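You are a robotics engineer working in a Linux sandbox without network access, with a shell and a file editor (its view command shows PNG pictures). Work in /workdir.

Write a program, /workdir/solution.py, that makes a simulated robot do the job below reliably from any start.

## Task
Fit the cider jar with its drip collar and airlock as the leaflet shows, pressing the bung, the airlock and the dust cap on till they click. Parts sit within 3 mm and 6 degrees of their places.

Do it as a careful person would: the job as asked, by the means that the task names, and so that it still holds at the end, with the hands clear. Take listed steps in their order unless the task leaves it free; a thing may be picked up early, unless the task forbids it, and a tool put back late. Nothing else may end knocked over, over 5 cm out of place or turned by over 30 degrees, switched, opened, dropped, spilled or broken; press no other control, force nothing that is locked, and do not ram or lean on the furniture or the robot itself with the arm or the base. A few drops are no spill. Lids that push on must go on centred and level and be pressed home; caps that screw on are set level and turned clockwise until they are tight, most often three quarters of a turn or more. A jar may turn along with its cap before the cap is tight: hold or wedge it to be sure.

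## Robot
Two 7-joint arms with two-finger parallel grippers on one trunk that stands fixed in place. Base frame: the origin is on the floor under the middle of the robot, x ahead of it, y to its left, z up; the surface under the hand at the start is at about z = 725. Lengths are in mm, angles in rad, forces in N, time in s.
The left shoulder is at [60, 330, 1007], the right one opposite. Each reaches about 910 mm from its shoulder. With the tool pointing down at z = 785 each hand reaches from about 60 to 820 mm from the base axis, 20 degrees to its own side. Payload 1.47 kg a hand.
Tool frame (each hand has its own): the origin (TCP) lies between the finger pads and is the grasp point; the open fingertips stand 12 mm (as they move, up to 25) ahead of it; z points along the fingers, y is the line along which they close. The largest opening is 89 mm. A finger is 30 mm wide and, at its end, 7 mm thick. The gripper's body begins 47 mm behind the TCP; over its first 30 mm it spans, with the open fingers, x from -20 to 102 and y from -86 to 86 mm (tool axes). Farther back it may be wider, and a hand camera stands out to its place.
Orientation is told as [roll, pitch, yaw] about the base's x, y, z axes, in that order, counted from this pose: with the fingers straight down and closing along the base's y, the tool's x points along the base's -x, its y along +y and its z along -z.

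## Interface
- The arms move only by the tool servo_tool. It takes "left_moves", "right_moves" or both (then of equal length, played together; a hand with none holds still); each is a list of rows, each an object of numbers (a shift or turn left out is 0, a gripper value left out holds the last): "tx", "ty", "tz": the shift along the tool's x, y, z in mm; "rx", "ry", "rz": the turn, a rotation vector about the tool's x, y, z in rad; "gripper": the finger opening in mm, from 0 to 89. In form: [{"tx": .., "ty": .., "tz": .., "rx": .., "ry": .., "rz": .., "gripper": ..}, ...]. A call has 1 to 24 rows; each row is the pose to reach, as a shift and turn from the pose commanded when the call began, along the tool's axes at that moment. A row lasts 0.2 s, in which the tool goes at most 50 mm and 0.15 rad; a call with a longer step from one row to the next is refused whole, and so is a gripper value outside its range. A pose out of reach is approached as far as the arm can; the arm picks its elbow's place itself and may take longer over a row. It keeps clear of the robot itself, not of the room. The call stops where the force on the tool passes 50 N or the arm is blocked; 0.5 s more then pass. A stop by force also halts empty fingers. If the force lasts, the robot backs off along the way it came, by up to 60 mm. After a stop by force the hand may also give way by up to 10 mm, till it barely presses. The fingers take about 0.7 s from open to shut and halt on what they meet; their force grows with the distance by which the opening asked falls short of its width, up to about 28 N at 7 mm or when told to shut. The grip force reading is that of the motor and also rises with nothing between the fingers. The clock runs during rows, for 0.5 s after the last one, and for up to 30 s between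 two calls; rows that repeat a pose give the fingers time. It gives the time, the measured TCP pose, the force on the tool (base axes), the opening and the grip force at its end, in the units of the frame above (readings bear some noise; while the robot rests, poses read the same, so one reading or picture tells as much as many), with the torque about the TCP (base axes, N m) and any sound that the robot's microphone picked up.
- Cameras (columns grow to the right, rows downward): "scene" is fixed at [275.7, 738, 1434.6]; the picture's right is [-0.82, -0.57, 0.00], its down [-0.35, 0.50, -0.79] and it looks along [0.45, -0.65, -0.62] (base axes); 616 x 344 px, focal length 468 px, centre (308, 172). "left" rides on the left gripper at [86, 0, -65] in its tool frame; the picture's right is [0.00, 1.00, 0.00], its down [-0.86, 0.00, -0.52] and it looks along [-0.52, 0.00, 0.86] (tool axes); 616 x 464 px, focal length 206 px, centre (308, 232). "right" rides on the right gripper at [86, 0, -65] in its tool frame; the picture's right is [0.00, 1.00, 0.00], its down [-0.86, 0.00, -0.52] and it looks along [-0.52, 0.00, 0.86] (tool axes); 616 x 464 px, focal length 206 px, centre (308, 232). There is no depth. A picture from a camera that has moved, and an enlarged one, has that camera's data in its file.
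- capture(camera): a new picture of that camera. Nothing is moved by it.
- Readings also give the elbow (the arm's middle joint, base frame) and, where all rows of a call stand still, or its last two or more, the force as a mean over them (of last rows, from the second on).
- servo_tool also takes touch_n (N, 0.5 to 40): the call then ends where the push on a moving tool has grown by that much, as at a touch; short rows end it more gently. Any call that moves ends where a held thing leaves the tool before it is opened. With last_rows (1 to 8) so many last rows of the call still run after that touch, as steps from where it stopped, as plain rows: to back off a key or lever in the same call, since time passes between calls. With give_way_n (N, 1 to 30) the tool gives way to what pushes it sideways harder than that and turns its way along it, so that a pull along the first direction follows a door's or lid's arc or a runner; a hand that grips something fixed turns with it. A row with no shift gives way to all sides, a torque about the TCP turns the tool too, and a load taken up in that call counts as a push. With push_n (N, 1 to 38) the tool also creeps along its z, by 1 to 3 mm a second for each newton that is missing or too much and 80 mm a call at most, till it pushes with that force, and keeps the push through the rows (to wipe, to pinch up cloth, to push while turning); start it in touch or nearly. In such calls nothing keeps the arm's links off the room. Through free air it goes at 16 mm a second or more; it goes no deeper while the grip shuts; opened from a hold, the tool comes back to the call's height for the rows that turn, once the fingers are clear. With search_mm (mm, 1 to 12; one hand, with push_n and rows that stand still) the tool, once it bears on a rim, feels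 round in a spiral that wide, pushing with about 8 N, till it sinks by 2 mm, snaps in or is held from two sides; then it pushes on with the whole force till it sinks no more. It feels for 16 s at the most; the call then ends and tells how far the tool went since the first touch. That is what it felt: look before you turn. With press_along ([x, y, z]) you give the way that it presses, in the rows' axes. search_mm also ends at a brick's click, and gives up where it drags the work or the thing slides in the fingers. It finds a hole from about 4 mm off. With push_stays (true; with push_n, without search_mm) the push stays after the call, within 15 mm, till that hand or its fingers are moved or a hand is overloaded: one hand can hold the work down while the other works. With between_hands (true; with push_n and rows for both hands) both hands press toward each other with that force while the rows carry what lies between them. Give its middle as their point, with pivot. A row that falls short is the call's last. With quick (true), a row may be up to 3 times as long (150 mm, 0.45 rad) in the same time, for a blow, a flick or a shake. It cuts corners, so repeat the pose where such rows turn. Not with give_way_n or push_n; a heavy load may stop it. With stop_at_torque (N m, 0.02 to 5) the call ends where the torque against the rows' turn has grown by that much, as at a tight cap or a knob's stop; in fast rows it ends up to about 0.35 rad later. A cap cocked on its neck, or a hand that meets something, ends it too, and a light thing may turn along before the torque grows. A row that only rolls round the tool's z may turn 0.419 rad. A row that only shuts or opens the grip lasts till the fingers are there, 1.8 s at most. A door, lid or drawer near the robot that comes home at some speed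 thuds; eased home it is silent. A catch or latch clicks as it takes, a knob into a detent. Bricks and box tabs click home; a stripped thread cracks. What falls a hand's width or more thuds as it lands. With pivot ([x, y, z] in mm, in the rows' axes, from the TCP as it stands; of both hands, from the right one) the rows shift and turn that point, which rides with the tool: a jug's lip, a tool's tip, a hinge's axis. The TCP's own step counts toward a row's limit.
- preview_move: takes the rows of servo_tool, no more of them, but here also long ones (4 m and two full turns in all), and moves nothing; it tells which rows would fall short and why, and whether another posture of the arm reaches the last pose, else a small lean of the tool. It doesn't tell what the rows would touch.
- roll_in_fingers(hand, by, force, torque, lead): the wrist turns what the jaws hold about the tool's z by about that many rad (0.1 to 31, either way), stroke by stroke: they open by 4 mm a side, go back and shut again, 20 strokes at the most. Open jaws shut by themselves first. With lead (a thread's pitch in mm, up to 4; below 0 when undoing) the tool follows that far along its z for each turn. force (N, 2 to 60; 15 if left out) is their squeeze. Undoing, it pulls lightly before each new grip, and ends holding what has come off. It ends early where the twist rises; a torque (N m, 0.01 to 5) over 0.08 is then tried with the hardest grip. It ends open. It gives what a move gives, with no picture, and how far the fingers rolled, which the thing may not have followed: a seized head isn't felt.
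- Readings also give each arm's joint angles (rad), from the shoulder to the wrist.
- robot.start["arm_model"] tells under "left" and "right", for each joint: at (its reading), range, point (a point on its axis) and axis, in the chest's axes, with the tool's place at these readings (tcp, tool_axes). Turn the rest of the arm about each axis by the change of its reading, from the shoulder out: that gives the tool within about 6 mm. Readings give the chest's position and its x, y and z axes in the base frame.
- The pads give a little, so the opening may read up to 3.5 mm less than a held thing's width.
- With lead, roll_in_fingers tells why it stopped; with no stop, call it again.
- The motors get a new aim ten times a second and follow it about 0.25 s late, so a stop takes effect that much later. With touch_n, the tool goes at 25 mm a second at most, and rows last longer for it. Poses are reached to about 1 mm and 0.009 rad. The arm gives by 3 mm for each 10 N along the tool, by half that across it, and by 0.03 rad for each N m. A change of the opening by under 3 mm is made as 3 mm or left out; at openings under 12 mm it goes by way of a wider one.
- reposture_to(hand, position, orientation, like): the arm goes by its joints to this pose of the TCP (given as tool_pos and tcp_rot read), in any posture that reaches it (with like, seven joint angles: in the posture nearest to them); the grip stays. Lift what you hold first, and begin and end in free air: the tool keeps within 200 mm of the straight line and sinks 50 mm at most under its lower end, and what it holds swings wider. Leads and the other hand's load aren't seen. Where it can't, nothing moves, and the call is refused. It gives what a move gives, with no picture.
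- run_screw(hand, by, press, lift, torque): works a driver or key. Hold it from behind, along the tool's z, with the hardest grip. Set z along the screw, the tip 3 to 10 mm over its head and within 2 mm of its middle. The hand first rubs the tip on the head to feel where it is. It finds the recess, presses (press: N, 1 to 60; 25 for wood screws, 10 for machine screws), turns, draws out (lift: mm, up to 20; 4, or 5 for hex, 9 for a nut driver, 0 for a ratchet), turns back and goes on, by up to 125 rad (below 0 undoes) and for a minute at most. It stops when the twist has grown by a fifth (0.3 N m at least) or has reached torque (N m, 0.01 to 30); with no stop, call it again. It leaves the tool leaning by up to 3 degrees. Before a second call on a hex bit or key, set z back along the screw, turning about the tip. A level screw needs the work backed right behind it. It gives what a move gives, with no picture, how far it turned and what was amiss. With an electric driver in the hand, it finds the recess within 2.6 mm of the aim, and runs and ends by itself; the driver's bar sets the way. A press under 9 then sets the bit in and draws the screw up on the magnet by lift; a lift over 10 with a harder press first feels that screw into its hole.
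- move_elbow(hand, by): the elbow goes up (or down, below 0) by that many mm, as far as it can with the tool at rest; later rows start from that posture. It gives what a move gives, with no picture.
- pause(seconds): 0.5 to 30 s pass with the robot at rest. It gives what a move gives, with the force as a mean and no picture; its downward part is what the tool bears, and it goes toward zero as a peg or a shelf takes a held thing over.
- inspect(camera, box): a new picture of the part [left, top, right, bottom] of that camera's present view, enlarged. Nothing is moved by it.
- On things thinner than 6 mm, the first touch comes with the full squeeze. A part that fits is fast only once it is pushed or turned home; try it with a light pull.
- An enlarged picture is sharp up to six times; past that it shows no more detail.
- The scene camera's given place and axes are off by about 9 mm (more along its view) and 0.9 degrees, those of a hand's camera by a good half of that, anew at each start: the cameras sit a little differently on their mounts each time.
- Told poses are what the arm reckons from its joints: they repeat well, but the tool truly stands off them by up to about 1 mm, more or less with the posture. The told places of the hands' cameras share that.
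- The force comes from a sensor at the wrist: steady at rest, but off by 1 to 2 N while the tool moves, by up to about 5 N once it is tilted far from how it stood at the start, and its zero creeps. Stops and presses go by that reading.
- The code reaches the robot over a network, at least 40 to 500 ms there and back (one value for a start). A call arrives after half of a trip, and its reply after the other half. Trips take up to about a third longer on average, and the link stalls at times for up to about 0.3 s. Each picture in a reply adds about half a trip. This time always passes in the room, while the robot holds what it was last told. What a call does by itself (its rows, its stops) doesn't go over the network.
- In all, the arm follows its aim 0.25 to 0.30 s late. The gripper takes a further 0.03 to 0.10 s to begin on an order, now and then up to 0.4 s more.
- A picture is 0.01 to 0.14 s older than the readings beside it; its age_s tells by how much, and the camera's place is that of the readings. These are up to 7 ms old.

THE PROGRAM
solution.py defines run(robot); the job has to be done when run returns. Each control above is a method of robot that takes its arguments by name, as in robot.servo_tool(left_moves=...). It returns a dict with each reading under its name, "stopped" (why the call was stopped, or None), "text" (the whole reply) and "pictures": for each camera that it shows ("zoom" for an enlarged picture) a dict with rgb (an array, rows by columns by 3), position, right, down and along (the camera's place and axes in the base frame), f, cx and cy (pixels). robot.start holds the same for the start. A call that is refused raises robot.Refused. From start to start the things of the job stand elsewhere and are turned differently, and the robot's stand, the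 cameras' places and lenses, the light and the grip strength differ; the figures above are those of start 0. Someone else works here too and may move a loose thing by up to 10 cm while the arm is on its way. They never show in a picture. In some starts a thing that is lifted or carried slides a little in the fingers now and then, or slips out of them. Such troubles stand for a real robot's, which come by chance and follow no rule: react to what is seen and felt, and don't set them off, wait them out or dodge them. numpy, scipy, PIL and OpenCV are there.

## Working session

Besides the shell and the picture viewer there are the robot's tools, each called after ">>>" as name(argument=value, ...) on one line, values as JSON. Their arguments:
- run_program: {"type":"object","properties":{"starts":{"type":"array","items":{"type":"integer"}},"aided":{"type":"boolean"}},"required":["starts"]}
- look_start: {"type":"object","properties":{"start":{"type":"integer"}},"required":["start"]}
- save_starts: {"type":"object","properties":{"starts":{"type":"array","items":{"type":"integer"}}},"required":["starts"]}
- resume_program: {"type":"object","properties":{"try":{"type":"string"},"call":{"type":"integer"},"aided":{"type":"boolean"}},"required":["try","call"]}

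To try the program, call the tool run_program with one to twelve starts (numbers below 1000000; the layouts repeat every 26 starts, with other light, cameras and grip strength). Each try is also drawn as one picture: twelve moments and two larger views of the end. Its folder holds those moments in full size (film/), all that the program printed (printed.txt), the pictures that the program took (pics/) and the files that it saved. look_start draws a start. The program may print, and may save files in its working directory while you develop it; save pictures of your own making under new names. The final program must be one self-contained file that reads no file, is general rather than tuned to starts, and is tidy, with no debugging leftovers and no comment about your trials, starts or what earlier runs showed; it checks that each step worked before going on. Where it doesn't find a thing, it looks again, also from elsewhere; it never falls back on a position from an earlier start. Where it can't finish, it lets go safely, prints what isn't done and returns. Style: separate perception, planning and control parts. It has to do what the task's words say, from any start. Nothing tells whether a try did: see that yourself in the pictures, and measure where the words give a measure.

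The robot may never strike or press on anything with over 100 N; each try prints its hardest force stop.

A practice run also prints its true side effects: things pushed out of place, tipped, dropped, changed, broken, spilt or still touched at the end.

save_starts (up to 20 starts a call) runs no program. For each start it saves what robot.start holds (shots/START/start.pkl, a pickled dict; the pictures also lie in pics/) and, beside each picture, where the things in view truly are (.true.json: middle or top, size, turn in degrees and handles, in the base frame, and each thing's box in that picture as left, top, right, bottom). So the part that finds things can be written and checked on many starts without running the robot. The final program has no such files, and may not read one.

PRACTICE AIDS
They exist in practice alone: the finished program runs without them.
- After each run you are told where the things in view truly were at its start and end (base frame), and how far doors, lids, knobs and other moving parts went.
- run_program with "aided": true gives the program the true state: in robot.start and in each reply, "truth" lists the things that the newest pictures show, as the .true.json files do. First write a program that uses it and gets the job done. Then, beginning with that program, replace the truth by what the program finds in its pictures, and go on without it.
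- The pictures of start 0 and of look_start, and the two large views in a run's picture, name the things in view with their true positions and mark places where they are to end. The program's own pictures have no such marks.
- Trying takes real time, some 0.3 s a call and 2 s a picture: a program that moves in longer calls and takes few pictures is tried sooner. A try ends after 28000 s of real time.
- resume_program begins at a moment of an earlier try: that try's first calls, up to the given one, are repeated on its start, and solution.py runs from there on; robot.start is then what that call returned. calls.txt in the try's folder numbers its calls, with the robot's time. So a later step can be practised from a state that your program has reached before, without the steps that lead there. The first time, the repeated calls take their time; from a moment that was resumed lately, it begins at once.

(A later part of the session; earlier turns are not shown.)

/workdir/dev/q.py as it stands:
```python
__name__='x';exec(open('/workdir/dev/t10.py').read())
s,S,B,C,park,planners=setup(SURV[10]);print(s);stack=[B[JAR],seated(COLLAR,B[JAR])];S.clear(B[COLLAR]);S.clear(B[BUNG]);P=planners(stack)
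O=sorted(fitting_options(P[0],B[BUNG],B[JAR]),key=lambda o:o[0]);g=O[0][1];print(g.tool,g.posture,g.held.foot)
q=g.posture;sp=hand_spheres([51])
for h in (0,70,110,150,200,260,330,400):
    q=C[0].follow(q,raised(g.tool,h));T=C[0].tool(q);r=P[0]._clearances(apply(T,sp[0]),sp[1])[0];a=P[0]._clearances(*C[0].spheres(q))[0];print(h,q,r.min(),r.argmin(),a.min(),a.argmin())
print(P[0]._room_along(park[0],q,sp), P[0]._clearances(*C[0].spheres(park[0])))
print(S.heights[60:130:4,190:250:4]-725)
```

```bash
cd /workdir; cat dev/build.sh; cat dev/src/f_hand.py; cat dev/src/h_job.py
```

```text
#!/bin/sh
cd /workdir; cat dev/src/*.py "$@" > solution.py; python3 -m py_compile solution.py && echo built
# ======================================================================================
# Control: one arm with its gripper and camera
# ======================================================================================

class Setback(Exception):
    """A step did not go as planned."""


class Refusal(Setback):
    """The robot did not begin a move."""


class Hand:
    """Carries out moves and takes pictures; raises Setback where a move is cut short."""

    def __init__(self, robot, side, sounds):
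        self.robot, self.side = robot, side
        self.sounds = sounds            # every snap and pop that either hand has heard
        self.chain = Chain(robot.start["arm_model"][side], robot.start["chest position"])
        self.reply = robot.start
        self.mount = CAMERA
        self.bias = pose()              # the tool as pictures place it, against the readings
        self.free_force = np.zeros(3)
        self.held = None                # the part between the fingers, in the tool frame
        self.earlier = 0                # so many of the sounds came before the present push

    def reading(self, name):
        return np.array(self.reply[f"{self.side}_{name}"], float)

    @property
    def pose(self):
        axes = Rotation.from_euler("xyz", self.reading("tcp_rot")).as_matrix() @ FINGERS_DOWN
        return pose(self.reading("tool_pos"), axes) @ self.bias

    @property
    def posture(self):
        return self.reading("joint angles") * self.chain.signs

    @property
    def opening(self):
        return float(self.reading("gripper_width"))

    def _call(self, control, **arguments):
        """Runs a control of the robot; tells whether it ended at a touch that was asked for."""
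        try:
            self.reply = control(**arguments)
        except self.robot.Refused as refusal:
            raise Refusal(f"a move was refused: {refusal}") from refusal
        self.sounds += re.findall("snap|pop", self.reply.get("heard") or "")
        if self.held and self.opening < 2 * self.held.shape.radius - 6:
            self.held = None
            raise Setback("it left the fingers")
        reason = self.reply["stopped"]
        if not reason or ("left the tool" in reason and not self.held):     # it was only pressed on
            return False
        if "as much as was asked" not in reason:
            raise Setback(reason)
        return True

    def _servo(self, rows, **options):
        return self._call(self.robot.servo_tool, **{f"{self.side}_moves": rows}, **options)

    @staticmethod
    def _row(shift, spin=(0.0, 0.0, 0.0)):
        return dict(zip(("tx", "ty", "tz", "rx", "ry", "rz"), map(float, (*shift, *spin))))

    def travel(self, postures):
        self.bias = pose()
        for posture in postures:
            try:
                self._reposture(posture)
            except Refusal:
                for stage in np.linspace(self.posture, posture, 4)[1:]:
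                    self._reposture(stage)

    def _reposture(self, posture):
        tool = self.chain.tool(posture)
        self._call(self.robot.reposture_to, hand=self.side, position=tool[:3, 3].tolist(),
                   orientation=roll_pitch_yaw(tool[:3, :3] @ FINGERS_DOWN),
                   like=(posture * self.chain.signs).tolist())

    def move(self, target, stride=15.0, touch=None):
        """Goes straight to a pose, `stride` mm to a row; tells whether a touch ended the move."""
        distance, angle = gap(self.pose, target)
        count = max(1, math.ceil(distance / stride), math.ceil(angle / 0.06))
        if count > 22:
            middle, = between(self.pose, target, [0.5])
            return self.move(middle, stride, touch) or self.move(target, stride, touch)
        change = inverse(self.pose) @ target
        shares = [*np.arange(1, count) / count, 1, 1, 1]
        rows = [self._row(share * change[:3, 3], share * turn_vector(change[:3, :3]))
                for share in shares]
        return self._servo(rows, **({"touch_n": touch} if touch else {}))

    def withdraw(self, distance=HOVER):
        self.move(shifted(self.pose, distance * way_out(self.pose)))

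    def nudge(self, shift=(0, 0, 0), spin=(0, 0, 0)):
        """Shifts and turns the pose last asked for, in base axes; gives the push on the tool."""
        self._servo([self._row(*np.array([shift, spin]) @ self.pose[:3, :3])] * 3)
        return self.reading("mean force") - self.free_force

    def tare(self):
        """Takes the present force as that of free air, and starts to listen anew."""
        self.free_force = self.free_force + self.nudge()
        self.earlier = len(self.sounds)

    def push(self, goal, limit, click=np.inf):
        """Pushes down in steps till a click, the height of a pose or a force, most gently where
        the click is due; gives the shift and the turn that take the load off again.

        A sideways force or a tilt would lever the bung out. So the steps give way sideways, lean
        toward the shoulder, from which the yielding joints let the tool drift, and keep the axes
        of that pose."""
        inward = unit((self.chain.shoulder - self.pose[:3, 3]) * (1, 1, 0))
        asked, turned, force = self.pose[:3, 3], np.zeros(3), np.zeros(3)
        for _ in range(70):
            if self.heard("snap", "pop") or self.pose[2, 3] < goal[2, 3] or force[2] > limit:
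                break
            depth = 0.6 if click < force[2] < click + 6 else 1.5
            step = 0.22 * force * (1, 1, 0) + depth * (0.15 * inward - UP)
            spin = np.clip(0.6 * turn_vector(goal[:3, :3] @ self.pose[:3, :3].T), -0.005, 0.005)
            asked, turned, force = asked + step, turned + spin, self.nudge(step, spin)
        return self.pose[:3, 3] - asked, -turned

    def pull(self, goal, limit):
        """Pulls up in steps that give way sideways, to the height of a pose unless that takes more
        than some force; tells whether it got there."""
        self.tare()
        asked, force = self.pose[:3, 3], np.zeros(3)
        for _ in range(30):
            step = 0.22 * force * (1, 1, 0) + 1.5 * UP
            asked, force = asked + step, self.nudge(step)
            if self.pose[2, 3] > goal[2, 3]:
                return True
            if -force[2] > limit:
                break
        self.nudge(self.pose[:3, 3] - asked)
        return False

    def sink(self, goal):
        """Goes down to the height of a pose by feel, guided by light contacts, or till a click."""
        for _ in range(4):
            if not self.move(at_height(self.pose, goal[2, 3]), 2.0, touch=3):
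                break
            touched = self.pose[2, 3]
            if touched < goal[2, 3] + 4 or self.heard("snap"):
                break
            self.nudge(*self.push(at_height(goal, touched - 3), 6.0))
            if self.pose[2, 3] > touched - 2:
                break

    def heard(self, *sounds):
        return any(sound in self.sounds[self.earlier:] for sound in sounds)

    def grip(self, opening):
        self._servo([{"gripper": float(np.clip(opening, 0, FULL_OPENING))}])

    def grasp(self, held):
        width = 2 * held.shape.radius
        self.grip(width - 9)
        if not width - 6 < self.opening < width + 2.5:
            self.grip(width + PLAY)
            raise Setback("the fingers did not close on it")
        self.held = held

    def release(self):
        shape, self.held = self.held.shape, None
        if shape is FLOAT:      # it falls the last bit, and straighter if the fingers barely part
            self.grip(2 * shape.radius + 3)
        self.grip(2 * shape.radius + PLAY)

    def view(self):
        return self._seen(self.robot.capture(camera=self.side)["pictures"][self.side])

    def close_view(self, point, size):
        """An enlarged view of about `size` mm round a point."""
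        return self._seen(self._enlarged(point, size))

    def outlook(self, tool):
        """A view that tells what lies in sight from a tool pose, without a true picture."""
        picture = taken_from(self.robot.start["pictures"][self.side], tool)
        return View(picture, self.mount, self.opening)

    def _seen(self, picture):
        view = View(picture, self.mount, self.opening + 0.1)
        self.bias = self.bias @ inverse(self.pose) @ view.tool
        return view

    def _enlarged(self, point, size):
        whole = self.outlook(self.pose)
        height = whole.size[1]
        rows = np.clip(size * whole.scale(point), height / 7, height - 2)
        half = whole.size / height * rows / 2
        centre = np.clip(whole.project(point), half, whole.size - half)
        box = [int(edge) for edge in (*(centre - half), *(centre + half))]
        return self.robot.inspect(camera=self.side, box=box)["pictures"]["zoom"]

    def calibrate(self):
        """Finds where the camera truly sits; tells whether the pictures bore that out."""
        pictures, openings = [], []
        for opening in (25, 70):
            self.grip(opening)
            pictures.append(self._enlarged(apply(self.pose, (0, 0, 5)), max(65, opening + 15)))
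            openings.append(self.opening + 0.1)
        self.mount, fit = calibrate_mount(pictures, openings)
        return fit.support > 0.55


# ======================================================================================
# The job
# ======================================================================================

PRESS_LIMIT = 36.0
MOST_SETBACKS = 8       # for one part
CENTRED = 2.2           # the float may stand this far from the middle of the airlock


def view_size(shape):
    return max(2 * shape.radius, shape.height) + 40


class Job:
    """Fits the parts in the leaflet's order, and checks each before it goes on."""

    def __init__(self, robot):
        self.bench = Bench(robot)
        self.surveyed = False
        self.brought = set()        # parts that a hand has had over the jar
        self.bedded = 0             # so many of the sounds came before the bung last went in

    @property
    def jolted(self):
        """Whether the bung may have popped loose; it then sinks, and may catch again too deep."""
        return "pop" in self.bench.sounds[self.bedded:]

    def run(self):
        try:
            for shape in PARTS:
                if not self.fit(shape):
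                    break
                self.bench.fitted.append(shape)
            self.finish()
        except Setback as setback:
            print(f"Stopped: {setback}")
        missing = [shape.name for shape in PARTS if shape not in self.bench.fitted]
        print(f"Not fitted: {', '.join(missing)}." if missing else "All parts are fitted.")

    def fit(self, shape):
        """Takes the next step that a part needs till it is home; after a setback, looks afresh."""
        bench, body, setbacks = self.bench, None, 0
        clicks = sum(SEATS[part].force > 0 for part in (*bench.fitted, shape))
        for _ in range(30):
            try:
                if not self.surveyed:
                    bench.look_round()
                    self.surveyed = True
                if bench.carrier:
                    body = self.deliver(bench.carrier)
                elif body is None:
                    body = self.locate(shape)
                elif not self.in_seat(body):
                    body = self.fetch(body)
                elif SEATS[shape].force and (bench.clicks < clicks or self.jolted):
                    body = self.secure(body)
                else:
                    if shape is FLOAT:
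                        self.centre_float()
                    return True
            except Setback as setback:
                print(f"{shape.name}: {setback}")
                body, self.surveyed, setbacks = None, False, setbacks + 1
                self.back_off()
                if setbacks == MOST_SETBACKS:
                    break
        return False

    def locate(self, shape):
        searches = [self.bench.find_on_table, self.bench.find_on_jar]
        for search in searches[::-1] if shape in self.brought else searches:
            body = search(shape)
            if body:
                return body
        raise Setback("it was not found")

    def in_seat(self, body):
        """Whether a part is home, or far enough in for pressing."""
        seat = SEATS[body.shape]
        aside, above = seated(body.shape, self.bench.jar).polar(body.centre)
        above -= body.shape.height / 2
        highest, steepest = (seat.depth - 4, 0.2) if seat.force else (3.5, 0.11)
        return aside < 5 and body.tilt < steepest and -7 < above < highest

    def back_off(self):
        for hand in self.bench.hands:
            if hand.pose[2, 3] < TALLEST:
                with contextlib.suppress(Setback):
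                    hand.withdraw(40)

    def finish(self):
        if self.bench.carrier:
            self.set_down(self.bench.carrier)
        self.bench.park()

    def fetch(self, body):
        """Picks a part up so that it can be fitted, else so that it can be set down better; gives
        it back if it turns out to lie the other way round."""
        bench = self.bench
        planners = [(hand, bench.planner(hand)) for hand in bench.hands]
        for kind in (None, *staging_kinds(body.shape)):
            options = [(cost, grasp, hand) for hand, planner in planners for cost, grasp in
                       (staging_options(planner, body, kind) if kind
                        else fitting_options(planner, body, bench.jar))]
            for _, grasp, hand in sorted(options, key=lambda option: option[0])[:8]:
                hover = shifted(grasp.tool, HOVER * way_out(grasp.tool))
                if bench.go_near(hand, grasp, hover, 2 * body.shape.radius + PLAY, body):
                    return self.pick(hand, grasp)
        return self.shove(body)

    def shove(self, body):
        """Pushes a part that no arm can take along the table into the open."""
        bench = self.bench
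        options = [(*option, hand) for hand in bench.hands if body.centre[2] < TABLE + 50
                   for option in shoving_options(bench.planner(hand), body)]
        for _, stance, shift, hand in sorted(options, key=lambda option: option[0])[:8]:
            if bench.go_near(hand, stance, raised(stance.tool, HOVER), 0.0, body):
                if not hand.move(stance.tool, 5.0, touch=4):
                    hand.move(shifted(stance.tool, shift), 5.0, touch=4)
                    hand.move(shifted(hand.pose, -8 * unit(shift)))
                hand.withdraw()
                self.surveyed = False
                return None
        raise Setback("no arm can take it where it lies")

    def pick(self, hand, grasp):
        body, stack = grasp.body, self.bench.stack
        for reach in (9.0, 3.0):
            view = hand.close_view(body.centre, view_size(body.shape))
            body, fit = refit_resting(view, body, stack, reach)
            if not fit.sure:
                raise Setback("it is not where it was")
            if reach > 3 and seems_flipped(view, body, fit, stack):
                return body.flipped
            tool = aligned(grasp.tool[:3, :3], grasp.held, body)
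            if hand.move(tool, 5.0, touch=5):
                if gap(hand.pose, tool)[0] > 4:
                    raise Setback("the fingers met something on the way to it")
                hand.withdraw(2)
        hand.grasp(body.moved(inverse(hand.pose)))
        hand.withdraw()
        self.check_hold(hand)
        return None

    def check_hold(self, hand, view=None):
        """Measures how the part sits between the fingers."""
        held = hand.held
        view = view or hand.close_view(apply(hand.pose, held.centre), view_size(held.shape))
        held, fit = fit_in_hand(view, hand.held)
        if fit.support < 0.7:
            held, fit = best_of([(held, fit), fit_in_hand(view, hand.held, 16.0, 0.6)])
        if not fit.sure:
            raise Setback("it can't be made out between the fingers")
        hand.held = held

    def deliver(self, hand):
        """Takes the held part to its seat, else back to the table; gives it as seen on the jar."""
        bench, shape = self.bench, hand.held.shape
        for _ in range(4):
            stance = self.approach_jar(hand)
            if stance is None:
                break
            self.brought.add(shape)
            self.check_hold(hand)
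            if self.insert(hand, stance):
                hand.release()
                hand.withdraw(55)
                return bench.find_on_jar(shape, hand)
        return self.set_down(hand)

    def approach_jar(self, hand):
        """Brings the held part over the jar so that its host is in sight; gives the last stance."""
        bench, held = self.bench, hand.held
        host = seated(SEATS[held.shape].host, bench.jar)
        others = [body for body in bench.stack if body.shape is not host.shape]

        def sight(tool):
            edges = visible_edges(hand.outlook(tool), [host], [held.moved(tool), *others])
            return len(edges.points)

        for stance in bench.planner(hand).placings(held, [release_pose(held, bench.jar)])[:5]:
            back = -heading(bearing(stance.tool[:3, 0] + stance.tool[:3, 2]))
            above = raised(stance.tool, hold_depth(held) + 22)
            tools = [shifted(above, step * back) for step in (0, 25, 50)]
            for tool in sorted(tools, key=sight)[::-1]:
                if bench.go_near(hand, stance, tool, hand.opening):
                    return stance
        return None

    def sight_host(self, hand, view, host, reach):
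        """Fits what the held part goes into; gives it and the fit."""
        shapes = {host.shape, JAR} if host.shape is BUNG else {host.shape}
        shift = pose(host.foot - seated(host.shape, self.bench.jar).foot)
        stack = sorted((body.moved(shift) for body in self.bench.stack),
                       key=lambda body: body.shape is not host.shape)
        sought = [body for body in stack if body.shape in shapes]
        others = [hand.held.moved(view.tool), *(body for body in stack if body.shape not in shapes)]
        (host, *_), fit = fit_upright(view, sought, others, reach)
        return host, fit

    def insert(self, hand, stance):
        """Aims the held part at its host by sight and lowers it in; tells whether it went in."""
        bench, shape, axes = self.bench, hand.held.shape, stance.tool[:3, :3]
        seat = SEATS[shape]
        host = seated(seat.host, bench.jar)
        host, fit = self.sight_host(hand, hand.close_view(host.top, 90), host, 9.0)
        if not fit.sure:
            raise Setback("the jar is not where it was")
        if seat.host is not AIRLOCK:
            bench.jar = standing(JAR, host.foot)
        for height in (11.0, 6.0):
            if not self.usable(hand, stance):
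                return False
            tool = aligned(axes, hand.held, upright(shape, host.top + height * UP))
            if hand.move(tool, 5.0, touch=5):
                raise Setback("the hand met something above the jar")
            low_end = apply(hand.pose, hand.held.at(shape.height / 3))
            view = hand.close_view(low_end, view_size(shape) + 10)
            self.check_hold(hand, view)
            if shape is not CAP:
                nearer, fit = self.sight_host(hand, view, host, 2.0)
                if fit.evidence < -15:
                    raise Setback("the jar is not where it was")
                host = nearer if fit.sure else host
        entry = aligned(axes, hand.held, upright(shape, host.top))
        hand.move(raised(entry, 2.5), 2.0)
        if self.lower(hand, entry):
            return True
        hand.move(at_height(hand.pose, entry[2, 3] + 22), 4.0)
        return False

    def usable(self, hand, stance):
        """Whether a planned stance still serves, now that the part has moved in the fingers."""
        held = hand.held
        tool = aligned(stance.tool[:3, :3], held, release_pose(held, self.bench.jar))
        openings = 2 * held.shape.radius + np.array([0, PLAY])
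        return (gap(stance.tool, tool)[1] < 0.25
                and hand.chain.follow(hand.posture, tool) is not None
                and bool(self.bench.planner(hand).stances([tool], [held], openings)))

    def lower(self, hand, entry):
        """Lowers the held part by feel from where it enters its host, and presses it home."""
        shape = hand.held.shape
        end = raised(entry, -hold_depth(hand.held))
        hand.tare()
        if shape is BUNG:
            self.bedded = len(self.bench.sounds)
        hand.sink(raised(end, -3 * (shape is COLLAR)))
        inside = hand.pose[2, 3] < end[2, 3] + 4.5 or hand.heard("snap")
        if inside and shape in (BUNG, AIRLOCK):
            hand.push(raised(end, -4.5), PRESS_LIMIT, SEATS[shape].force)
        return inside

    def secure(self, body):
        """Makes a part that lies in its seat click; gives it as seen afterwards."""
        bench, shape = self.bench, body.shape
        steps = [self.press, self.fetch if shape is BUNG else self.reseat]
        for step in steps[::-1] if self.jolted else steps:
            heard = len(bench.sounds)
            body = step(body)
            if body is None or len(bench.sounds) > heard:
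                break
        return body

    def sinkage(self, body):
        return seated(body.shape, self.bench.jar).centre[2] - body.centre[2]

    def sight_on_jar(self, hand, body, others):
        body, fit = fit_freely(hand.close_view(body.top, 110), body, others, 5.0, 0.1)
        if not fit.sure:
            raise Setback("it is not where it was")
        return body

    def press(self, body):
        """Presses on a part from above with the fingertips."""
        bench, shape = self.bench, body.shape
        opening, holds = pressing_holds(shape)
        hand, stance = bench.reach_for(body, holds, opening, 30)
        body = self.sight_on_jar(hand, body, bench.stack)
        contact = aligned(stance.tool[:3, :3], stance.held, with_top_at(shape, body.top))
        hand.grip(opening)
        for height in (14.0, 6.0):
            hand.move(raised(contact, height), 5.0, touch=5)
        hand.tare()
        floor = raised(contact, self.sinkage(body) - 10)
        hand.move(at_height(hand.pose, floor[2, 3]), 1.5, touch=2)
        shift, spin = hand.push(floor, PRESS_LIMIT, SEATS[shape].force)
        hand.nudge(shift + 3 * UP, spin)
        hand.move(raised(hand.pose, 45))
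        hand.grip(WIDE)
        return bench.find_on_jar(shape, hand)

    def reseat(self, body):
        """Lifts the airlock, and with it a bung that has popped loose, and presses them in anew."""
        bench, shape = self.bench, body.shape
        hand, stance = bench.reach_for(seated(AIRLOCK, bench.jar), [CUP_HOLD], WIDE, HOVER)
        hand.move(stance.tool, 5.0, touch=5)
        body = self.sight_on_jar(hand, body, [])
        airlock = Body(AIRLOCK, body.at(SEATS[AIRLOCK].height - SEATS[shape].height), body.axis)
        axes = stance.tool[:3, :3]
        hand.move(aligned(axes, CUP_HOLD, airlock), 3.0)
        home = aligned(axes, CUP_HOLD, upright(AIRLOCK, airlock.foot + self.sinkage(airlock) * UP))
        try:
            hand.grip(2 * AIRLOCK.radius - 9)
            came_up = hand.pull(raised(home, 6), 20.0 if self.jolted else 6.0)
            self.bedded = len(bench.sounds)
            if came_up:
                hand.move(raised(home, 7), 2.0)
                hand.tare()
                hand.push(raised(home, -6), PRESS_LIMIT, SEATS[BUNG].force)
        finally:
            hand.grip(WIDE)
        hand.withdraw()
        return bench.find_on_jar(shape, hand)

    def centre_float(self):
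        """Looks where the float came down, and draws it away from the airlock's wall."""
        bench = self.bench
        top = seated(FLOAT, bench.jar).top
        hand = min(bench.hands, key=lambda hand: np.linalg.norm(hand.pose[:3, 3] - top))
        for _ in range(6):
            seen = sight_float(hand.close_view(top, 110), bench.jar)
            if seen:
                top, offset = seen
                if np.linalg.norm(offset) < CENTRED:
                    return
                if not self.drag(hand, top, offset):
                    self.drag(bench.other(hand), top, offset)
            hand = bench.hover_over(FLOAT)
        print("float: it was not seen to stand in the middle of the airlock")

    def drag(self, hand, top, offset):
        """Rests a fingertip on the float and draws it to the place where its top belongs; tells
        whether the hand got at it."""
        for stance in dragging_stances(self.bench.planner(hand), top + 20 * UP, offset):
            if self.bench.go_near(hand, stance, raised(stance.tool, 25), WIDE):
                break
        else:
            return False
        hand.move(raised(stance.tool, -4), 5.0, touch=3)
        hand.move(raised(stance.tool, -16), 2.0, touch=2)
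        hand.tare()
        for _ in range(16):
            if np.linalg.norm(hand.nudge(-0.5 * UP)) > 2.2:
                break
        for _ in range(3):
            hand.nudge(-offset / 3)
        hand.move(raised(hand.pose, 4), 0.5)
        hand.move(raised(hand.pose, 40), 5.0)
        return True

    def set_down(self, hand):
        """Sets the held part down on a free place of the table."""
        bench, held = self.bench, hand.held
        planner = bench.planner(hand)
        places = planner.obstacles.free_places(hand.pose[:3, 3], 3)
        for kind in staging_kinds(held.shape):
            for stance in planner.placings(held, resting_poses(held.shape, places, kind))[:8]:
                if bench.go_near(hand, stance, raised(stance.tool, 45), hand.opening):
                    self.check_hold(hand)
                    tool = aligned(stance.tool[:3, :3], hand.held, stance.body)
                    if not hand.move(raised(tool, 12), 5.0, touch=5):
                        hand.move(raised(tool, -17), 2.0, touch=3)
                    hand.release()
                    hand.withdraw()
                    self.surveyed = False
                    return None
        raise Setback("there is no way to set it down")


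def run(robot):
    Job(robot).run()
```

```bash
cd /workdir; ls | tail -30; cat /tmp/n.py; cat dev/s_res.py; cat /tmp/q.py; d=$(ls -d */064* 064* 2>/dev/null | head -1); echo $d; cat $d/trace.txt | cut -c1-200 | head -150
```

```text
__pycache__
dev
pics
runs
shots
solution.py
start0
_NFIT = 4
_MORE = ['snap', 'pop', 'snap']


# scenario: resume with some parts already fitted
def _run(robot):
    for side in ('left', 'right'): robot.start['pictures'][side] = robot.capture(camera=side)['pictures'][side]
    job = Job(robot); b = job.bench; n = _NFIT
    b.fitted += PARTS[:n]; b.sounds += ['snap'] * sum(SEATS[p].force > 0 for p in PARTS[:n]) + globals().get('_MORE', [])
    if '_MORE' in globals(): job.brought.add(PARTS[n])
    for shape in PARTS[n:]:
        if not job.fit(shape): break
        b.fitted.append(shape)
    job.finish(); _say(b.sounds, [s.name for s in b.fitted])
import pickle,sys
L=pickle.load(open(sys.argv[1]+'/calls.pkl','rb'))
for i in map(int,sys.argv[2:]):
    n,kw,r=L[i]
    print(i,n,{k:(v[-1] if isinstance(v,list) else v) for k,v in kw.items()})
    print('   ',{k:v for k,v in r.items() if k.startswith('right') and 'joint' not in k or k in('heard','stopped')})
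    print('   ',{t['name']:(t['centre'],t.get('tilt')) for t in r.get('truth',[])})
runs/064_start1053
  2 look_round t=386 real 7
  4       grip left 25.0 -> 25.2 0.0
  6       grip left 70.0 -> 69.4 0.1
  7 calibrate True [ 91.39  -0.13 -64.78]
 10       grip right 25.0 -> 24.8 0.1
 12       grip right 70.0 -> 70.0 0.1
 13 calibrate True [ 79.73   0.72 -64.91]
 40     recognise_jar cider jar [529.78 352.34 807.5 ] [0. 0. 1.] sup 0.70 n 354 ev 89  ERR [0.78 0.34 0.5 ] 1.9s
 40 find_on_jar dust cap t=442 real 107
 41       grip left 70.0 -> 69.4 0.0
 43     recognise_on_jar dust cap [529.68 352.9  957.25] [ 0.01 -0.    1.  ] sup 0.80 n 175 ev 62  ERR [0.68 0.9  1.25] 0.3s
 43 reseat dust cap t=448 real 117
 46       grip right 70.0 -> 70.0 0.1
 58     fit_freely dust cap [529.04 351.29 955.49] [-0.01 -0.    1.  ] sup 0.88 n 154 ev 66  ERR [ 0.04 -0.71 -0.51] 0.3s
 60       grip right 28.0 -> 36.4 22.5
 61       nudge [0. 0. 0.]  at [522.65 341.26 926.07] F [1.42 1.06 4.4 ]
 62       nudge [0.  0.  1.5]  at [522.65 341.26 926.08] F [ 0.45  0.39 -1.79]
 63       nudge [0.1  0.09 1.5 ]  at [522.65 341.36 926.08] F [ 0.78  0.66 -6.59]
 64       nudge [0.17 0.15 1.5 ]  at [522.65 341.36 926.08] F [  0.9    0.82 -11.18]
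 65     << pop 
 65       nudge [0.2  0.18 1.5 ]  at [523.66 342.17 941.36] F [-0.58 -1.11 -3.38]
 67       nudge [0. 0. 0.]  at [522.35 341.66 930.88] F [2.11 0.86 2.36]
 68       nudge [-0.13 -0.19 -1.5 ] [0.8 2.1 1.8] at [522.26 341.56 930.78] F [-0.12 -0.08  0.81]
 69       nudge [-0.15 -0.2  -1.5 ] [-0.4  2.2  1.8] at [522.15 341.56 930.68] F [-0.27 -0.25  1.72]
 70       nudge [-0.19 -0.24 -1.5 ] [2.  2.3 1.8] at [522.16 341.16 930.58] F [-0.71 -0.68  3.64]
 71       nudge [-0.28 -0.33 -1.5 ] [-3.9 -3.   0.7] at [522.05 341.36 930.58] F [-0.21 -0.27  4.41]
 72       nudge [-0.17 -0.24 -1.5 ] [ 2.7 -1.9  1.2] at [522.05 341.16 930.57] F [-0.77  0.03  6.13]
 73       nudge [-0.3  -0.18 -1.5 ] [ 1.5 -4.2  0.6] at [522.26 340.96 930.47] F [1.36 0.87 6.51]
 74       nudge [ 0.17  0.01 -1.5 ] [-2.1 -2.6 -0.5] at [522.16 340.96 930.37] F [0.72 0.06 8.32]
 75       nudge [ 0.03 -0.17 -1.5 ] [-2.7 -2.7 -0.1] at [522.15 340.76 930.37] F [0.76 1.15 9.21]
 76       nudge [ 0.04  0.07 -1.5 ] [ 2.1 -4.  -1.6] at [522.26 341.06 930.38] F [ 0.5   0.13 10.55]
 77       nudge [-0.02 -0.16 -1.5 ] [-1.5 -0.1  0.1] at [522.26 340.96 930.38] F [ 0.    0.39 11.45]
 78       nudge [-0.13 -0.1  -1.5 ] [-1.5 -2.  -1.4] at [522.26 340.86 930.37] F [-0.46 -0.17 13.28]
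 79       nudge [-0.23 -0.22 -1.5 ] [-2.1 -3.3 -1.5] at [522.15 340.96 930.27] F [-0.56 -0.07 14.06]
 80       nudge [-0.25 -0.2  -1.5 ] [ 3.9 -2.3 -0.8] at [521.86 340.96 930.28] F [ 0.89  1.37 15.53]
 81       nudge [ 0.07  0.12 -1.5 ] [-1.6 -3.5  3.4] at [522.16 341.06 930.28] F [-0.35 -0.73 16.62]
 82       nudge [-0.2  -0.35 -1.5 ] [-0.3 -0.7  1.5] at [522.06 340.86 930.17] F [ 0.75  0.3  18.1 ]
 83     << snap 
 83       nudge [ 0.11 -0.01 -0.6 ] [ 0.9 -4.   0.1] at [522.46 341.26 929.47] F [ 0.96  0.73 18.83]
 84     <<  stopped in row 1 (right hand): the force on the tool passed 
 84 !!! dust cap: stopped in row 1 (right hand): the force on the tool passed its limit at 50 N (the readings are from after the stop); the commanded pose is now the measured one
 84 back_off t=513 real 247
 85     << pop 
 85 look_round t=515 real 249
103       grip right 70.0 -> 69.7 0.1
116     recognise_jar cider jar [529.57 352.42 807.5 ] [0. 0. 1.] sup 0.69 n 351 ev 84  ERR [0.57 0.42 0.5 ] 1.0s
116 find_on_jar dust cap t=563 real 323
117       grip left 70.0 -> 69.4 0.2
119     recognise_on_jar dust cap [529.74 352.55 961.77] [0.01 0.   1.  ] sup 0.84 n 175 ev 68  ERR [0.74 0.55 0.77] 0.3s
119 reseat dust cap t=568 real 330
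122       grip right 70.0 -> 69.7 0.1
134     fit_freely dust cap [529.26 351.28 960.42] [-0.  0.  1.] sup 0.90 n 154 ev 69  ERR [ 0.26 -0.72 -0.58] 0.2s
136       grip right 28.0 -> 36.7 22.0
137       nudge [0. 0. 0.]  at [522.52 340.87 931.15] F [-3.22 -0.42 -2.22]
138       nudge [0.  0.  1.5]  at [522.52 340.97 931.15] F [-1.22 -1.43 -0.65]
139       nudge [-0.27 -0.31  1.5 ]  at [522.52 340.97 931.15] F [ 1.03  0.38 -3.35]
140     << pop 
140       nudge [0.23 0.08 1.5 ]  at [522.52 341.17 935.55] F [ 1.7  -0.66 -1.65]
141       nudge [ 0.37 -0.15  1.5 ]  at [523.42 340.87 937.05] F [ 1.26 -0.68 -0.72]
143       nudge [0. 0. 0.]  at [523.42 340.87 936.85] F [ 1.57 -0.7  -0.85]
144       nudge [-0.13 -0.19 -1.5 ] [-0.4  0.3  0.7] at [523.22 340.87 935.75] F [-0.13 -0.12  0.09]
145       nudge [-0.16 -0.21 -1.5 ] [-2.2  0.4  0.7] at [522.52 340.57 934.75] F [ 0.08  0.11 -0.22]
146       nudge [-0.11 -0.16 -1.5 ] [-0.4  0.4  0.7] at [522.62 340.57 932.55] F [0.21 0.5  0.28]
147       nudge [-0.08 -0.08 -1.5 ] [-1.   0.4  0.7] at [522.72 340.57 932.45] F [0.08 0.15 1.83]
148       nudge [-0.11 -0.15 -1.5 ] [-0.4  0.4  0.6] at [522.72 340.57 932.35] F [-0.03 -0.3   4.15]
149       nudge [-0.13 -0.25 -1.5 ] [-1.6 -2.   0.5] at [522.73 340.68 932.35] F [-0.36 -0.77  5.85]
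150       nudge [-0.21 -0.35 -1.5 ] [-1.6 -3.2  0.5] at [522.62 340.18 932.25] F [0.79 1.78 6.51]
151       nudge [ 0.05  0.21 -1.5 ] [ 3.8 -4.5 -1.6] at [522.63 340.58 932.25] F [-0.65 -0.5   8.45]
152       nudge [-0.27 -0.3  -1.5 ] [-2.2 -3.8  0.4] at [522.62 340.68 932.35] F [0.82 0.75 8.72]
153       nudge [ 0.05 -0.02 -1.5 ] [ 4.4 -2.   0.5] at [522.52 340.67 932.25] F [ 0.56  0.27 10.36]
154       nudge [-0.   -0.13 -1.5 ] [0.1 0.4 0.6] at [522.52 340.48 932.25] F [ 0.34  0.93 11.02]
155       nudge [-0.05  0.02 -1.5 ] [-1.  -2.   0.4] at [522.42 340.38 932.15] F [ 0.02  0.55 12.75]
156       nudge [-0.12 -0.06 -1.5 ] [-0.4 -3.8  0.3] at [522.43 340.48 932.15] F [-0.09 -0.8  13.81]
157       nudge [-0.15 -0.36 -1.5 ] [-1.1 -3.8  0.9] at [522.62 340.48 932.15] F [-0.15  0.   15.31]
158       nudge [-0.16 -0.19 -1.5 ] [-0.4 -4.7 -1.2] at [522.42 340.28 932.15] F [ 1.24  1.7  16.46]
159       nudge [ 0.14  0.19 -1.5 ] [-0.4 -3.6 -0.6] at [522.52 340.48 932.15] F [-0.51 -0.43 17.76]
160       nudge [-0.24 -0.28 -1.5 ] [-0.4 -2.8 -1.1] at [522.22 340.38 931.94] F [ 0.28  0.12 19.09]
161       nudge [ 0.01 -0.05 -0.6 ] [-0.4 -5.5 -0.8] at [522.32 340.77 932.15] F [ 1.23  1.27 18.84]
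162       nudge [ 0.22  0.21 -0.6 ] [0.7 0.4 0.6] at [522.22 340.77 932.15] F [ 0.61  0.42 19.78]
163       nudge [ 0.08  0.02 -0.6 ] [0.8 0.4 0.6] at [522.22 340.77 932.15] F [ 0.62  0.46 19.81]
164       nudge [ 0.09  0.03 -0.6 ] [1.4 0.4 0.6] at [522.22 340.77 932.05] F [ 0.34 -0.02 20.7 ]
165     << snap 
165       nudge [ 0.02 -0.08 -0.6 ] [-1.   0.4  0.6] at [522.22 340.67 930.95] F [ 0.39  1.45 20.73]
166       grip right 70.0 -> 69.7 0.1
167 find_on_jar dust cap right t=643 real 477
168     recognise_on_jar dust cap [529.39 350.96 960.07] [-0. -0.  1.] sup 0.92 n 175 ev 82  ERR [-0.61 -1.04 -0.93] 0.2s
168 press dust cap t=643 real 479
169       grip right 70.0 -> 69.7 0.0
172     fit_freely dust cap [529.14 350.93 960.23] [-0.01  0.    1.  ] sup 0.82 n 175 ev 64  ERR [-0.86 -1.07 -0.77] 0.2s
173       grip right 0.0 -> 0.0 17.9
176       nudge [0. 0. 0.]  at [517.35 336.1  994.8 ] F [ 0.3  -0.22  0.55]
177     <<  stopped in row 7 (right hand): the force on the tool changed
178       nudge [-0.13 -0.19 -1.5 ] [-0.4 -1.4 -3. ] at [517.35 336.   988.3 ] F [-0.24 -0.17  2.67]
179       nudge [-0.18 -0.22 -1.5 ] [-0.5 -3.7 -1.9] at [516.85 335.69 988.3 ] F [0.47 0.46 3.49]
180       nudge [-0.02 -0.08 -1.5 ] [ 0.2 -0.4  0.3] at [516.96 335.79 988.2 ] F [-0.15 -0.22  4.35]
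181       nudge [-0.16 -0.23 -1.5 ] [-1.1 -0.5  0.1] at [516.56 335.9  987.9 ] F [0.18 0.1  5.55]
182       nudge [-0.09 -0.16 -1.5 ] [-0.2 -3.  -0.2] at [516.56 335.9  987.69] F [-0.18 -0.08  6.58]
183       nudge [-0.17 -0.2  -1.5 ] [-0.3 -4.5 -0. ] at [516.46 335.9  987.7 ] F [0.33 0.46 7.32]
184       nudge [ 0.02  0.03 -0.6 ] [-0.1 -2.7  0.3] at [516.46 335.8  987.69] F [0.26 0.39 8.  ]
185       nudge [ 0.01  0.01 -0.6 ] [-0.2 -4.   0.6] at [516.45 336.   987.7 ] F [0.32 0.26 8.83]
186       nudge [ 0.02 -0.02 -0.6 ] [-0.2 -0.7 -2. ] at [516.35 336.   987.7 ] F [0.68 0.26 8.9 ]
187       nudge [ 0.1  -0.02 -0.6 ] [-0.2 -0.7 -2. ] at [516.46 335.89 987.6 ] F [0.44 0.64 9.64]
188       nudge [ 0.05  0.07 -0.6 ] [-4.2  0.7  2.6] at [516.36 336.   987.6 ] F [-0.04  0.3   9.84]
189       nudge [-0.06 -0.01 -0.6 ] [ 1.9 -1.9  1.2] at [516.56 336.   987.2 ] F [-0.42  0.08 10.46]
190     << snap 
190       nudge [-0.14 -0.06 -0.6 ] [ 1.9 -2.2  0.9] at [517.06 336.09 986.7 ] F [ 0.73  0.78 10.01]
191       nudge [ 0.46  1.18 14.2 ] [ 3.1 25.   3. ] at [517.06 336.39 989.6 ] F [-0.14  0.05  0.35]
193       grip right 70.0 -> 70.0 0.0
193 find_on_jar dust cap right t=681 real 537
194     recognise_on_jar dust cap [529.11 350.91 959.3 ] [-0.01  0.    1.  ] sup 0.80 n 175 ev 62  ERR [ 0.11 -1.09 -0.7 ] 0.4s
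194 finish t=681 real 538
197 ['snap', 'snap', 'snap', 'pop', 'snap', 'pop', 'snap', 'pop', 'pop', 'snap', 'snap'] ['drip collar', 'bung', 'airlock', 'float', 'dust cap']
```

```bash
cd /workdir; cat dev/src/g_bench.py; sed -n 1,140p dev/src/e_plan.py
```

```text
# ======================================================================================
# Control: both arms at the bench, and what they know of it
# ======================================================================================

class Bench:
    """Sends one arm at a time over the table, the other one parked, and finds things with it."""

    def __init__(self, robot):
        self.sounds = []
        self.hands = [Hand(robot, side, self.sounds) for side in ("left", "right")]
        self.lookouts = list(itertools.product(self.hands, LOOKOUTS))
        self.calibrated = False
        self.tints = {}
        self.survey = None
        self.jar = None
        self.fitted = []

    @property
    def stack(self):
        """The jar and the parts that are home on it."""
        return [seated(shape, self.jar) for shape in (JAR, *self.fitted)] if self.jar else []

    @property
    def carrier(self):
        return next((hand for hand in self.hands if hand.held), None)

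    @property
    def clicks(self):
        """How many fits have snapped in and not popped out again."""
        return self.sounds.count("snap") - self.sounds.count("pop")

    def other(self, hand):
        return self.hands[hand is self.hands[0]]

    def planner(self, hand, *bodies):
        spheres = parked_spheres(self.other(hand).chain)
        return Planner(hand.chain, Obstacles(self.survey, [*self.stack, *bodies], spheres))

    def go_to_spot(self, hand, spot):
        goal = post(hand.chain, spot)
        if np.abs(hand.posture - goal).max() < 0.1:
            return
        if spot is not PARK:
            self.go_to_spot(self.other(hand), PARK)
        route = None
        if self.survey:
            route = self.planner(hand).route(hand.posture, goal, hand.opening, hand.held)
        if not route and hand.pose[2, 3] < TALLEST + 35:
            hand.move(at_height(hand.pose, TALLEST + 45), touch=8)
        hand.travel(route or blind_route(hand.chain, hand.posture, goal))

    def go_near(self, hand, stance, tool, opening, *bodies):
        """Travels to a tool pose near a stance; tells whether there was a way."""
        route = self.planner(hand, *bodies).route_to(hand.posture, stance, tool, opening, hand.held)
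        if route is None:
            return False
        self.go_to_spot(self.other(hand), PARK)
        if not hand.held:
            hand.grip(opening)
        hand.travel(route)
        return True

    def reach_for(self, body, holds, opening, height):
        """Takes the handiest arm to a height above where it has a body on the jar at one of some
        poses in its tool frame, the first if it can; gives the hand and the stance."""
        clear = upright(body.shape, body.foot + 6 * UP)
        options = [(stance.cost + 0.4 * rank, stance, hand)
                   for hand in self.hands for rank, hold in enumerate(holds)
                   for stance in self.planner(hand, body).placings(hold, [clear], (opening,))[:6]]
        for _, stance, hand in sorted(options, key=lambda option: option[0]):
            if self.go_near(hand, stance, raised(stance.tool, height), WIDE, body):
                return hand, stance
        raise Setback("no arm gets at the top of the jar")

    def hover_over(self, shape):
        """Takes a hand to where it looks down on a part on the jar; gives that hand."""
        highest = upright(shape, seated(shape, self.jar).at(SEATS[shape].depth))
        return self.reach_for(highest, sighting_holds(shape), WIDE, 0)[0]

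    def park(self):
        for hand in self.hands:
            self.go_to_spot(hand, PARK)

    def _calibrate(self):
        self.park()
        for hand in self.hands:
            for spot in LOOKOUTS:
                self.go_to_spot(hand, spot)
                if hand.calibrate():
                    break
        self.calibrated = True

    def look_round(self):
        """Surveys the table from all lookouts and finds the jar."""
        if not self.calibrated:
            self._calibrate()
        sortings = []
        for hand, spot in self.lookouts:
            self.go_to_spot(hand, spot)
            if not hand.held and hand.opening < 65:
                hand.grip(WIDE)
            view = hand.view()
            if hand not in self.tints:
                self.tints[hand] = table_tint(view)
            sortings.append(Colours(view, self.tints[hand]))
        self.survey, self.jar = Survey(sortings), None
        firm = self.fitted[:1]
        unsure = PARTS[len(firm):len(self.fitted) + 1]
        self.jar = self._search(JAR, lambda view, place: recognise_jar(view, place, firm, unsure))
        if self.jar is None:
            raise Setback("the jar was not found")
        self.survey.spot(PARTS[len(self.fitted) + bool(self.carrier):], self.stack)

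    def find_on_table(self, shape):
        """A part on the table, or None."""
        stack = self.stack
        return self._search(shape, lambda view, place: recognise_part(view, shape, place, stack))

    def find_on_jar(self, shape, hand=None):
        """A part on the jar, or None: as a hand sees it from where it is, else from right above."""
        home, hand = seated(shape, self.jar), hand or self.hover_over(shape)
        view = hand.close_view(home.top, 110)
        body, fit = recognise_on_jar(view, home, self.stack)
        return body if self._confirmed(hand, view, body, fit) else None

    def _search(self, shape, recognise):
        """Looks closely at a thing's likely places, from one lookout after another. Labels and
        drawings can pass for a part, so a middling fit counts only if there is no better one."""
        height = JAR.height + 8 * len(self.fitted) if shape is JAR else 15.0
        for rank in range(3):
            found = []
            for place in self.survey.places.get(shape, ()):
                point = np.append(place[:2], TABLE + height)
                hand, spot = self.lookouts[self.survey.best_views(shape, point, self.stack)[rank]]
                self.go_to_spot(hand, spot)
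                view = hand.close_view(point, 130)
                body, fit = recognise(view, place)
                if self._confirmed(hand, view, body, fit):
                    found.append((body, fit))
                    if fit.support > LEAST_SUPPORT[shape] + 0.1:
                        break
            if found:
                body, _ = best_of(found)
                self.survey.clear(body)
                return body
        return None

    def _confirmed(self, hand, view, body, fit):
        """Whether both its edges and its colour bear a fitted body out."""
        return (fit.sure and fit.support > LEAST_SUPPORT[body.shape]
                and colour_share(view, self.tints[hand], body, self.stack) > 0.35)


# ======================================================================================
# Planning: grasps, stances and routes
# ======================================================================================

PITCHES = np.arange(-12, 12) * math.pi / 12
AZIMUTHS = np.arange(32) * math.pi / 16
PLAY = 14.0         # the fingers open this much wider than a part
WIDE = 70.0         # their opening for looking out between them
HOVER = 70.0        # a hand comes in from this far above
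SHOVE = 90.0        # a part that is hemmed in is pushed this far
MARGINS = (18.0, 7.0)       # routes keep this clear of everything: where they can, and at least
PARK = (300, 340, 1110, 0.2)        # x, y to the arm's own side, z and the tool's tilt
LOOKOUTS = ((430, 340, 1080, 0.54), (780, 330, 1070, 0.6), (760, 80, 1070, 0.6),
            (430, 110, 1080, 0.54))


@lru_cache
def post(chain, spot):
    """An arm's posture for a spot high above the table."""
    x, y, z, tilt = spot
    return chain.easiest(pose((x, y * chain.outward, z), leaning(0, tilt)))


def parked_spheres(chain):
    """Centres and radii of spheres that cover a parked arm and its hand."""
    posture = post(chain, PARK)
    arm, (centres, radii) = chain.spheres(posture), hand_spheres([FULL_OPENING])
    return (np.vstack([arm[0], apply(chain.tool(posture), [*centres[radii > 0], (0, 0, -10)])]),
            np.concatenate([arm[1], radii[radii > 0], [55]]))


def finger_points(opening):
    return np.array([(x, y, z) for low, high in finger_boxes(opening)
                     for x in (low[0], 0, high[0]) for y in (low[1], high[1])
                     for z in (low[2], high[2])])


def hand_spheres(openings, held=None):
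    """Centres and radii of spheres that cover the hand and its load, in the tool frame."""
    knuckle = max(openings) / 4 + 45
    bulk = np.array([(0, 0, -112, 44), (0, 0, -70, 27), (-35, 0, -103, 22), (55, 0, -102, 24),
                     *((x, side * y, z, r) for side in (1, -1) for x, y, z, r in
                       ((0, 27, -70, 26), (0, knuckle, -68, 19), (86, 14, -73, 24)))])
    points = [finger_points(opening) for opening in openings]
    if held is not None:
        points += [held.circle(r, z, 10)[0] for r, z in held.shape.outside]
    points = np.vstack(points)
    return np.vstack([bulk[:, :3], points]), np.append(bulk[:, 3], np.zeros(len(points)))


def way_out(tool):
    """The most upward direction in which open fingers slide clear of a part."""
    return unit(UP - tool[..., 2:3, 1] * tool[..., :3, 1])


class Obstacles:
    """The surveyed heights, the table's sides, known bodies and the other arm."""

    def __init__(self, survey, bodies, spheres):
        self.bodies, self.spheres = bodies, spheres
        self.sides = survey.low[1] - 30, survey.high[1] + 30
        heights = np.where(GRID[..., 0] < survey.low[0] + 80, TABLE, survey.heights)
        self.levels = np.arange(TABLE + 10, TALLEST + 1, 10, dtype=np.float32)
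        free = [(heights <= level - 10).astype(np.uint8) for level in self.levels]
        cells = np.dstack([cv2.distanceTransform(plane, cv2.DIST_L2, 5) for plane in free])
        self.planes = np.minimum(cells, 40) * CELL

    def distance(self, points):
        """The distance from some points to the nearest obstacle other than the table."""
        above = np.maximum(points[..., 2:].astype(np.float32) - self.levels, 0)
        distance = np.sqrt((in_grid(self.planes, points) ** 2 + above ** 2).min(-1)) - 5
        distance = np.minimum(distance, np.minimum(points[..., 1] - self.sides[0],
                                                   self.sides[1] - points[..., 1]))
        for body in self.bodies:
            distance = np.minimum(distance, body.distance(points))
        for centre, radius in zip(*self.spheres):
            distance = np.minimum(distance, np.linalg.norm(points - centre, axis=-1) - radius - 10)
        return distance

    def free_places(self, near, count):
        """Roomy places on the table for setting a part down, the handiest first."""
        places = MIDDLE[::3, ::3].reshape(-1, 2)
        room = self.distance(on_level(places, TABLE + 5))
        costs = (np.maximum(130 - room, 0) ** 2 / 12 + np.linalg.norm(places - near[:2], axis=1) / 3
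                 + np.linalg.norm(places - (540, 0), axis=1))
        chosen = []
        for _ in range(count):
            chosen.append(places[costs.argmin()])
            costs[np.linalg.norm(places - chosen[-1], axis=1) < 120] = np.inf
        return chosen


@lru_cache
def contact_map(shape, pitch):
    """Places for a part's middle between the fingers, and how well the pads hold it at each."""
    tip = fingertip(2 * shape.radius)
    centres = np.stack(np.meshgrid(np.arange(-39, 40.0), 0.0, np.arange(-30, 35.0) + tip), -1)
    centres = centres.reshape(-1, 3)
    heights = np.arange(0.5, shape.height)
    wall = heights[shape.distance(np.full_like(heights, shape.radius), heights) < 1.6]
    x, _, z = (centres[:, None] + (wall[:, None] - shape.height / 2) * held_axis(pitch)).T
    inside = np.min([15 - abs(x), tip - z, z - tip + 36], axis=0)
    quality = np.clip(inside, 0, 7).sum(0)
    off_middle = np.linalg.norm(centres - (0, 0, tip - 12), axis=1)
    return centres, np.minimum(quality, 130) - 0.02 * off_middle ** 2, quality


def held_axis(pitch):
    return np.array([math.sin(pitch), 0.0, -math.cos(pitch)])


def best_hold(shape, pitch, floors):
    """The best pose for a part in the tool frame, and its quality, that keeps the fingers above
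    some floors, each a normal in the tool frame and a depth under the part's middle."""
    centres, merit, quality = contact_map(shape, pitch)
    corners = np.vstack([finger_points(2 * shape.radius + play) for play in (0, PLAY)])
    for normal, depth in floors:
        merit = np.where(centres @ normal - depth <= (corners @ normal).min(), merit, -np.inf)
    best, axis = merit.argmax(), held_axis(pitch)
    return (Body(shape, centres[best] - shape.height / 2 * axis, axis),
            quality[best] * np.isfinite(merit[best]))


def aligned(axes, held, body):
    """The tool pose, turned least from some axes, that puts a held part in the place of a body."""
    axis = axes @ held.axis
    axes = turn(unit(np.cross(axis, body.axis)) * angle_between(axis, body.axis)) @ axes
    return pose(body.foot - axes @ held.foot, axes)


def holding(held, body, azimuth):
    """The tool pose that puts a held part in the place of a body, from one side of it."""
    side = np.cross(body.axis, UP) if abs(body.axis[2]) < 0.99 else np.cross(body.axis, (1, 0, 0))
    frame = np.column_stack([np.cross(unit(side), body.axis), unit(side), body.axis])
    return aligned(frame @ leaning(azimuth, math.atan2(held.axis[0], -held.axis[2])), held, body)


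def hold_depth(held):
    """How deep the fingers take a part into its host, or over it."""
    if held.shape is FLOAT:
```

```bash
cd /workdir; ls runs | tail -40; for d in runs/042_start104[0-3]; do echo $d; ls $d | head -20; done; grep -n "snap" -A4 runs/042_start1040/trace.txt | cut -c1-160 | head -80
```

```text
042_start1047
042_start1048
042_start1049
042_start1050
042_start1051
047_start1051
048_start1051
049_start1051
050_start1041
051_start1041
052_start1041
053_start1041
054_start15
054_start20
054_start25
054_start7
055_start15
055_start20
055_start25
055_start7
056_start1052
056_start1053
056_start1054
056_start1055
056_start1056
056_start1057
056_start1058
056_start1059
056_start1060
056_start1061
056_start1062
056_start1063
057_start1053
058_start1053
059_start1053
060_start1053
061_start1053
062_start1053
063_start1053
064_start1053
runs/042_start1040
calls.txt
film
film.png
pics
printed.txt
solution.py
runs/042_start1041
calls.txt
film
film.png
pics
printed.txt
solution.py
runs/042_start1042
calls.txt
film
film.png
pics
printed.txt
solution.py
runs/042_start1043
calls.txt
film
film.png
pics
printed.txt
solution.pygrep: runs/042_start1040/trace.txt: No such file or directory
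```

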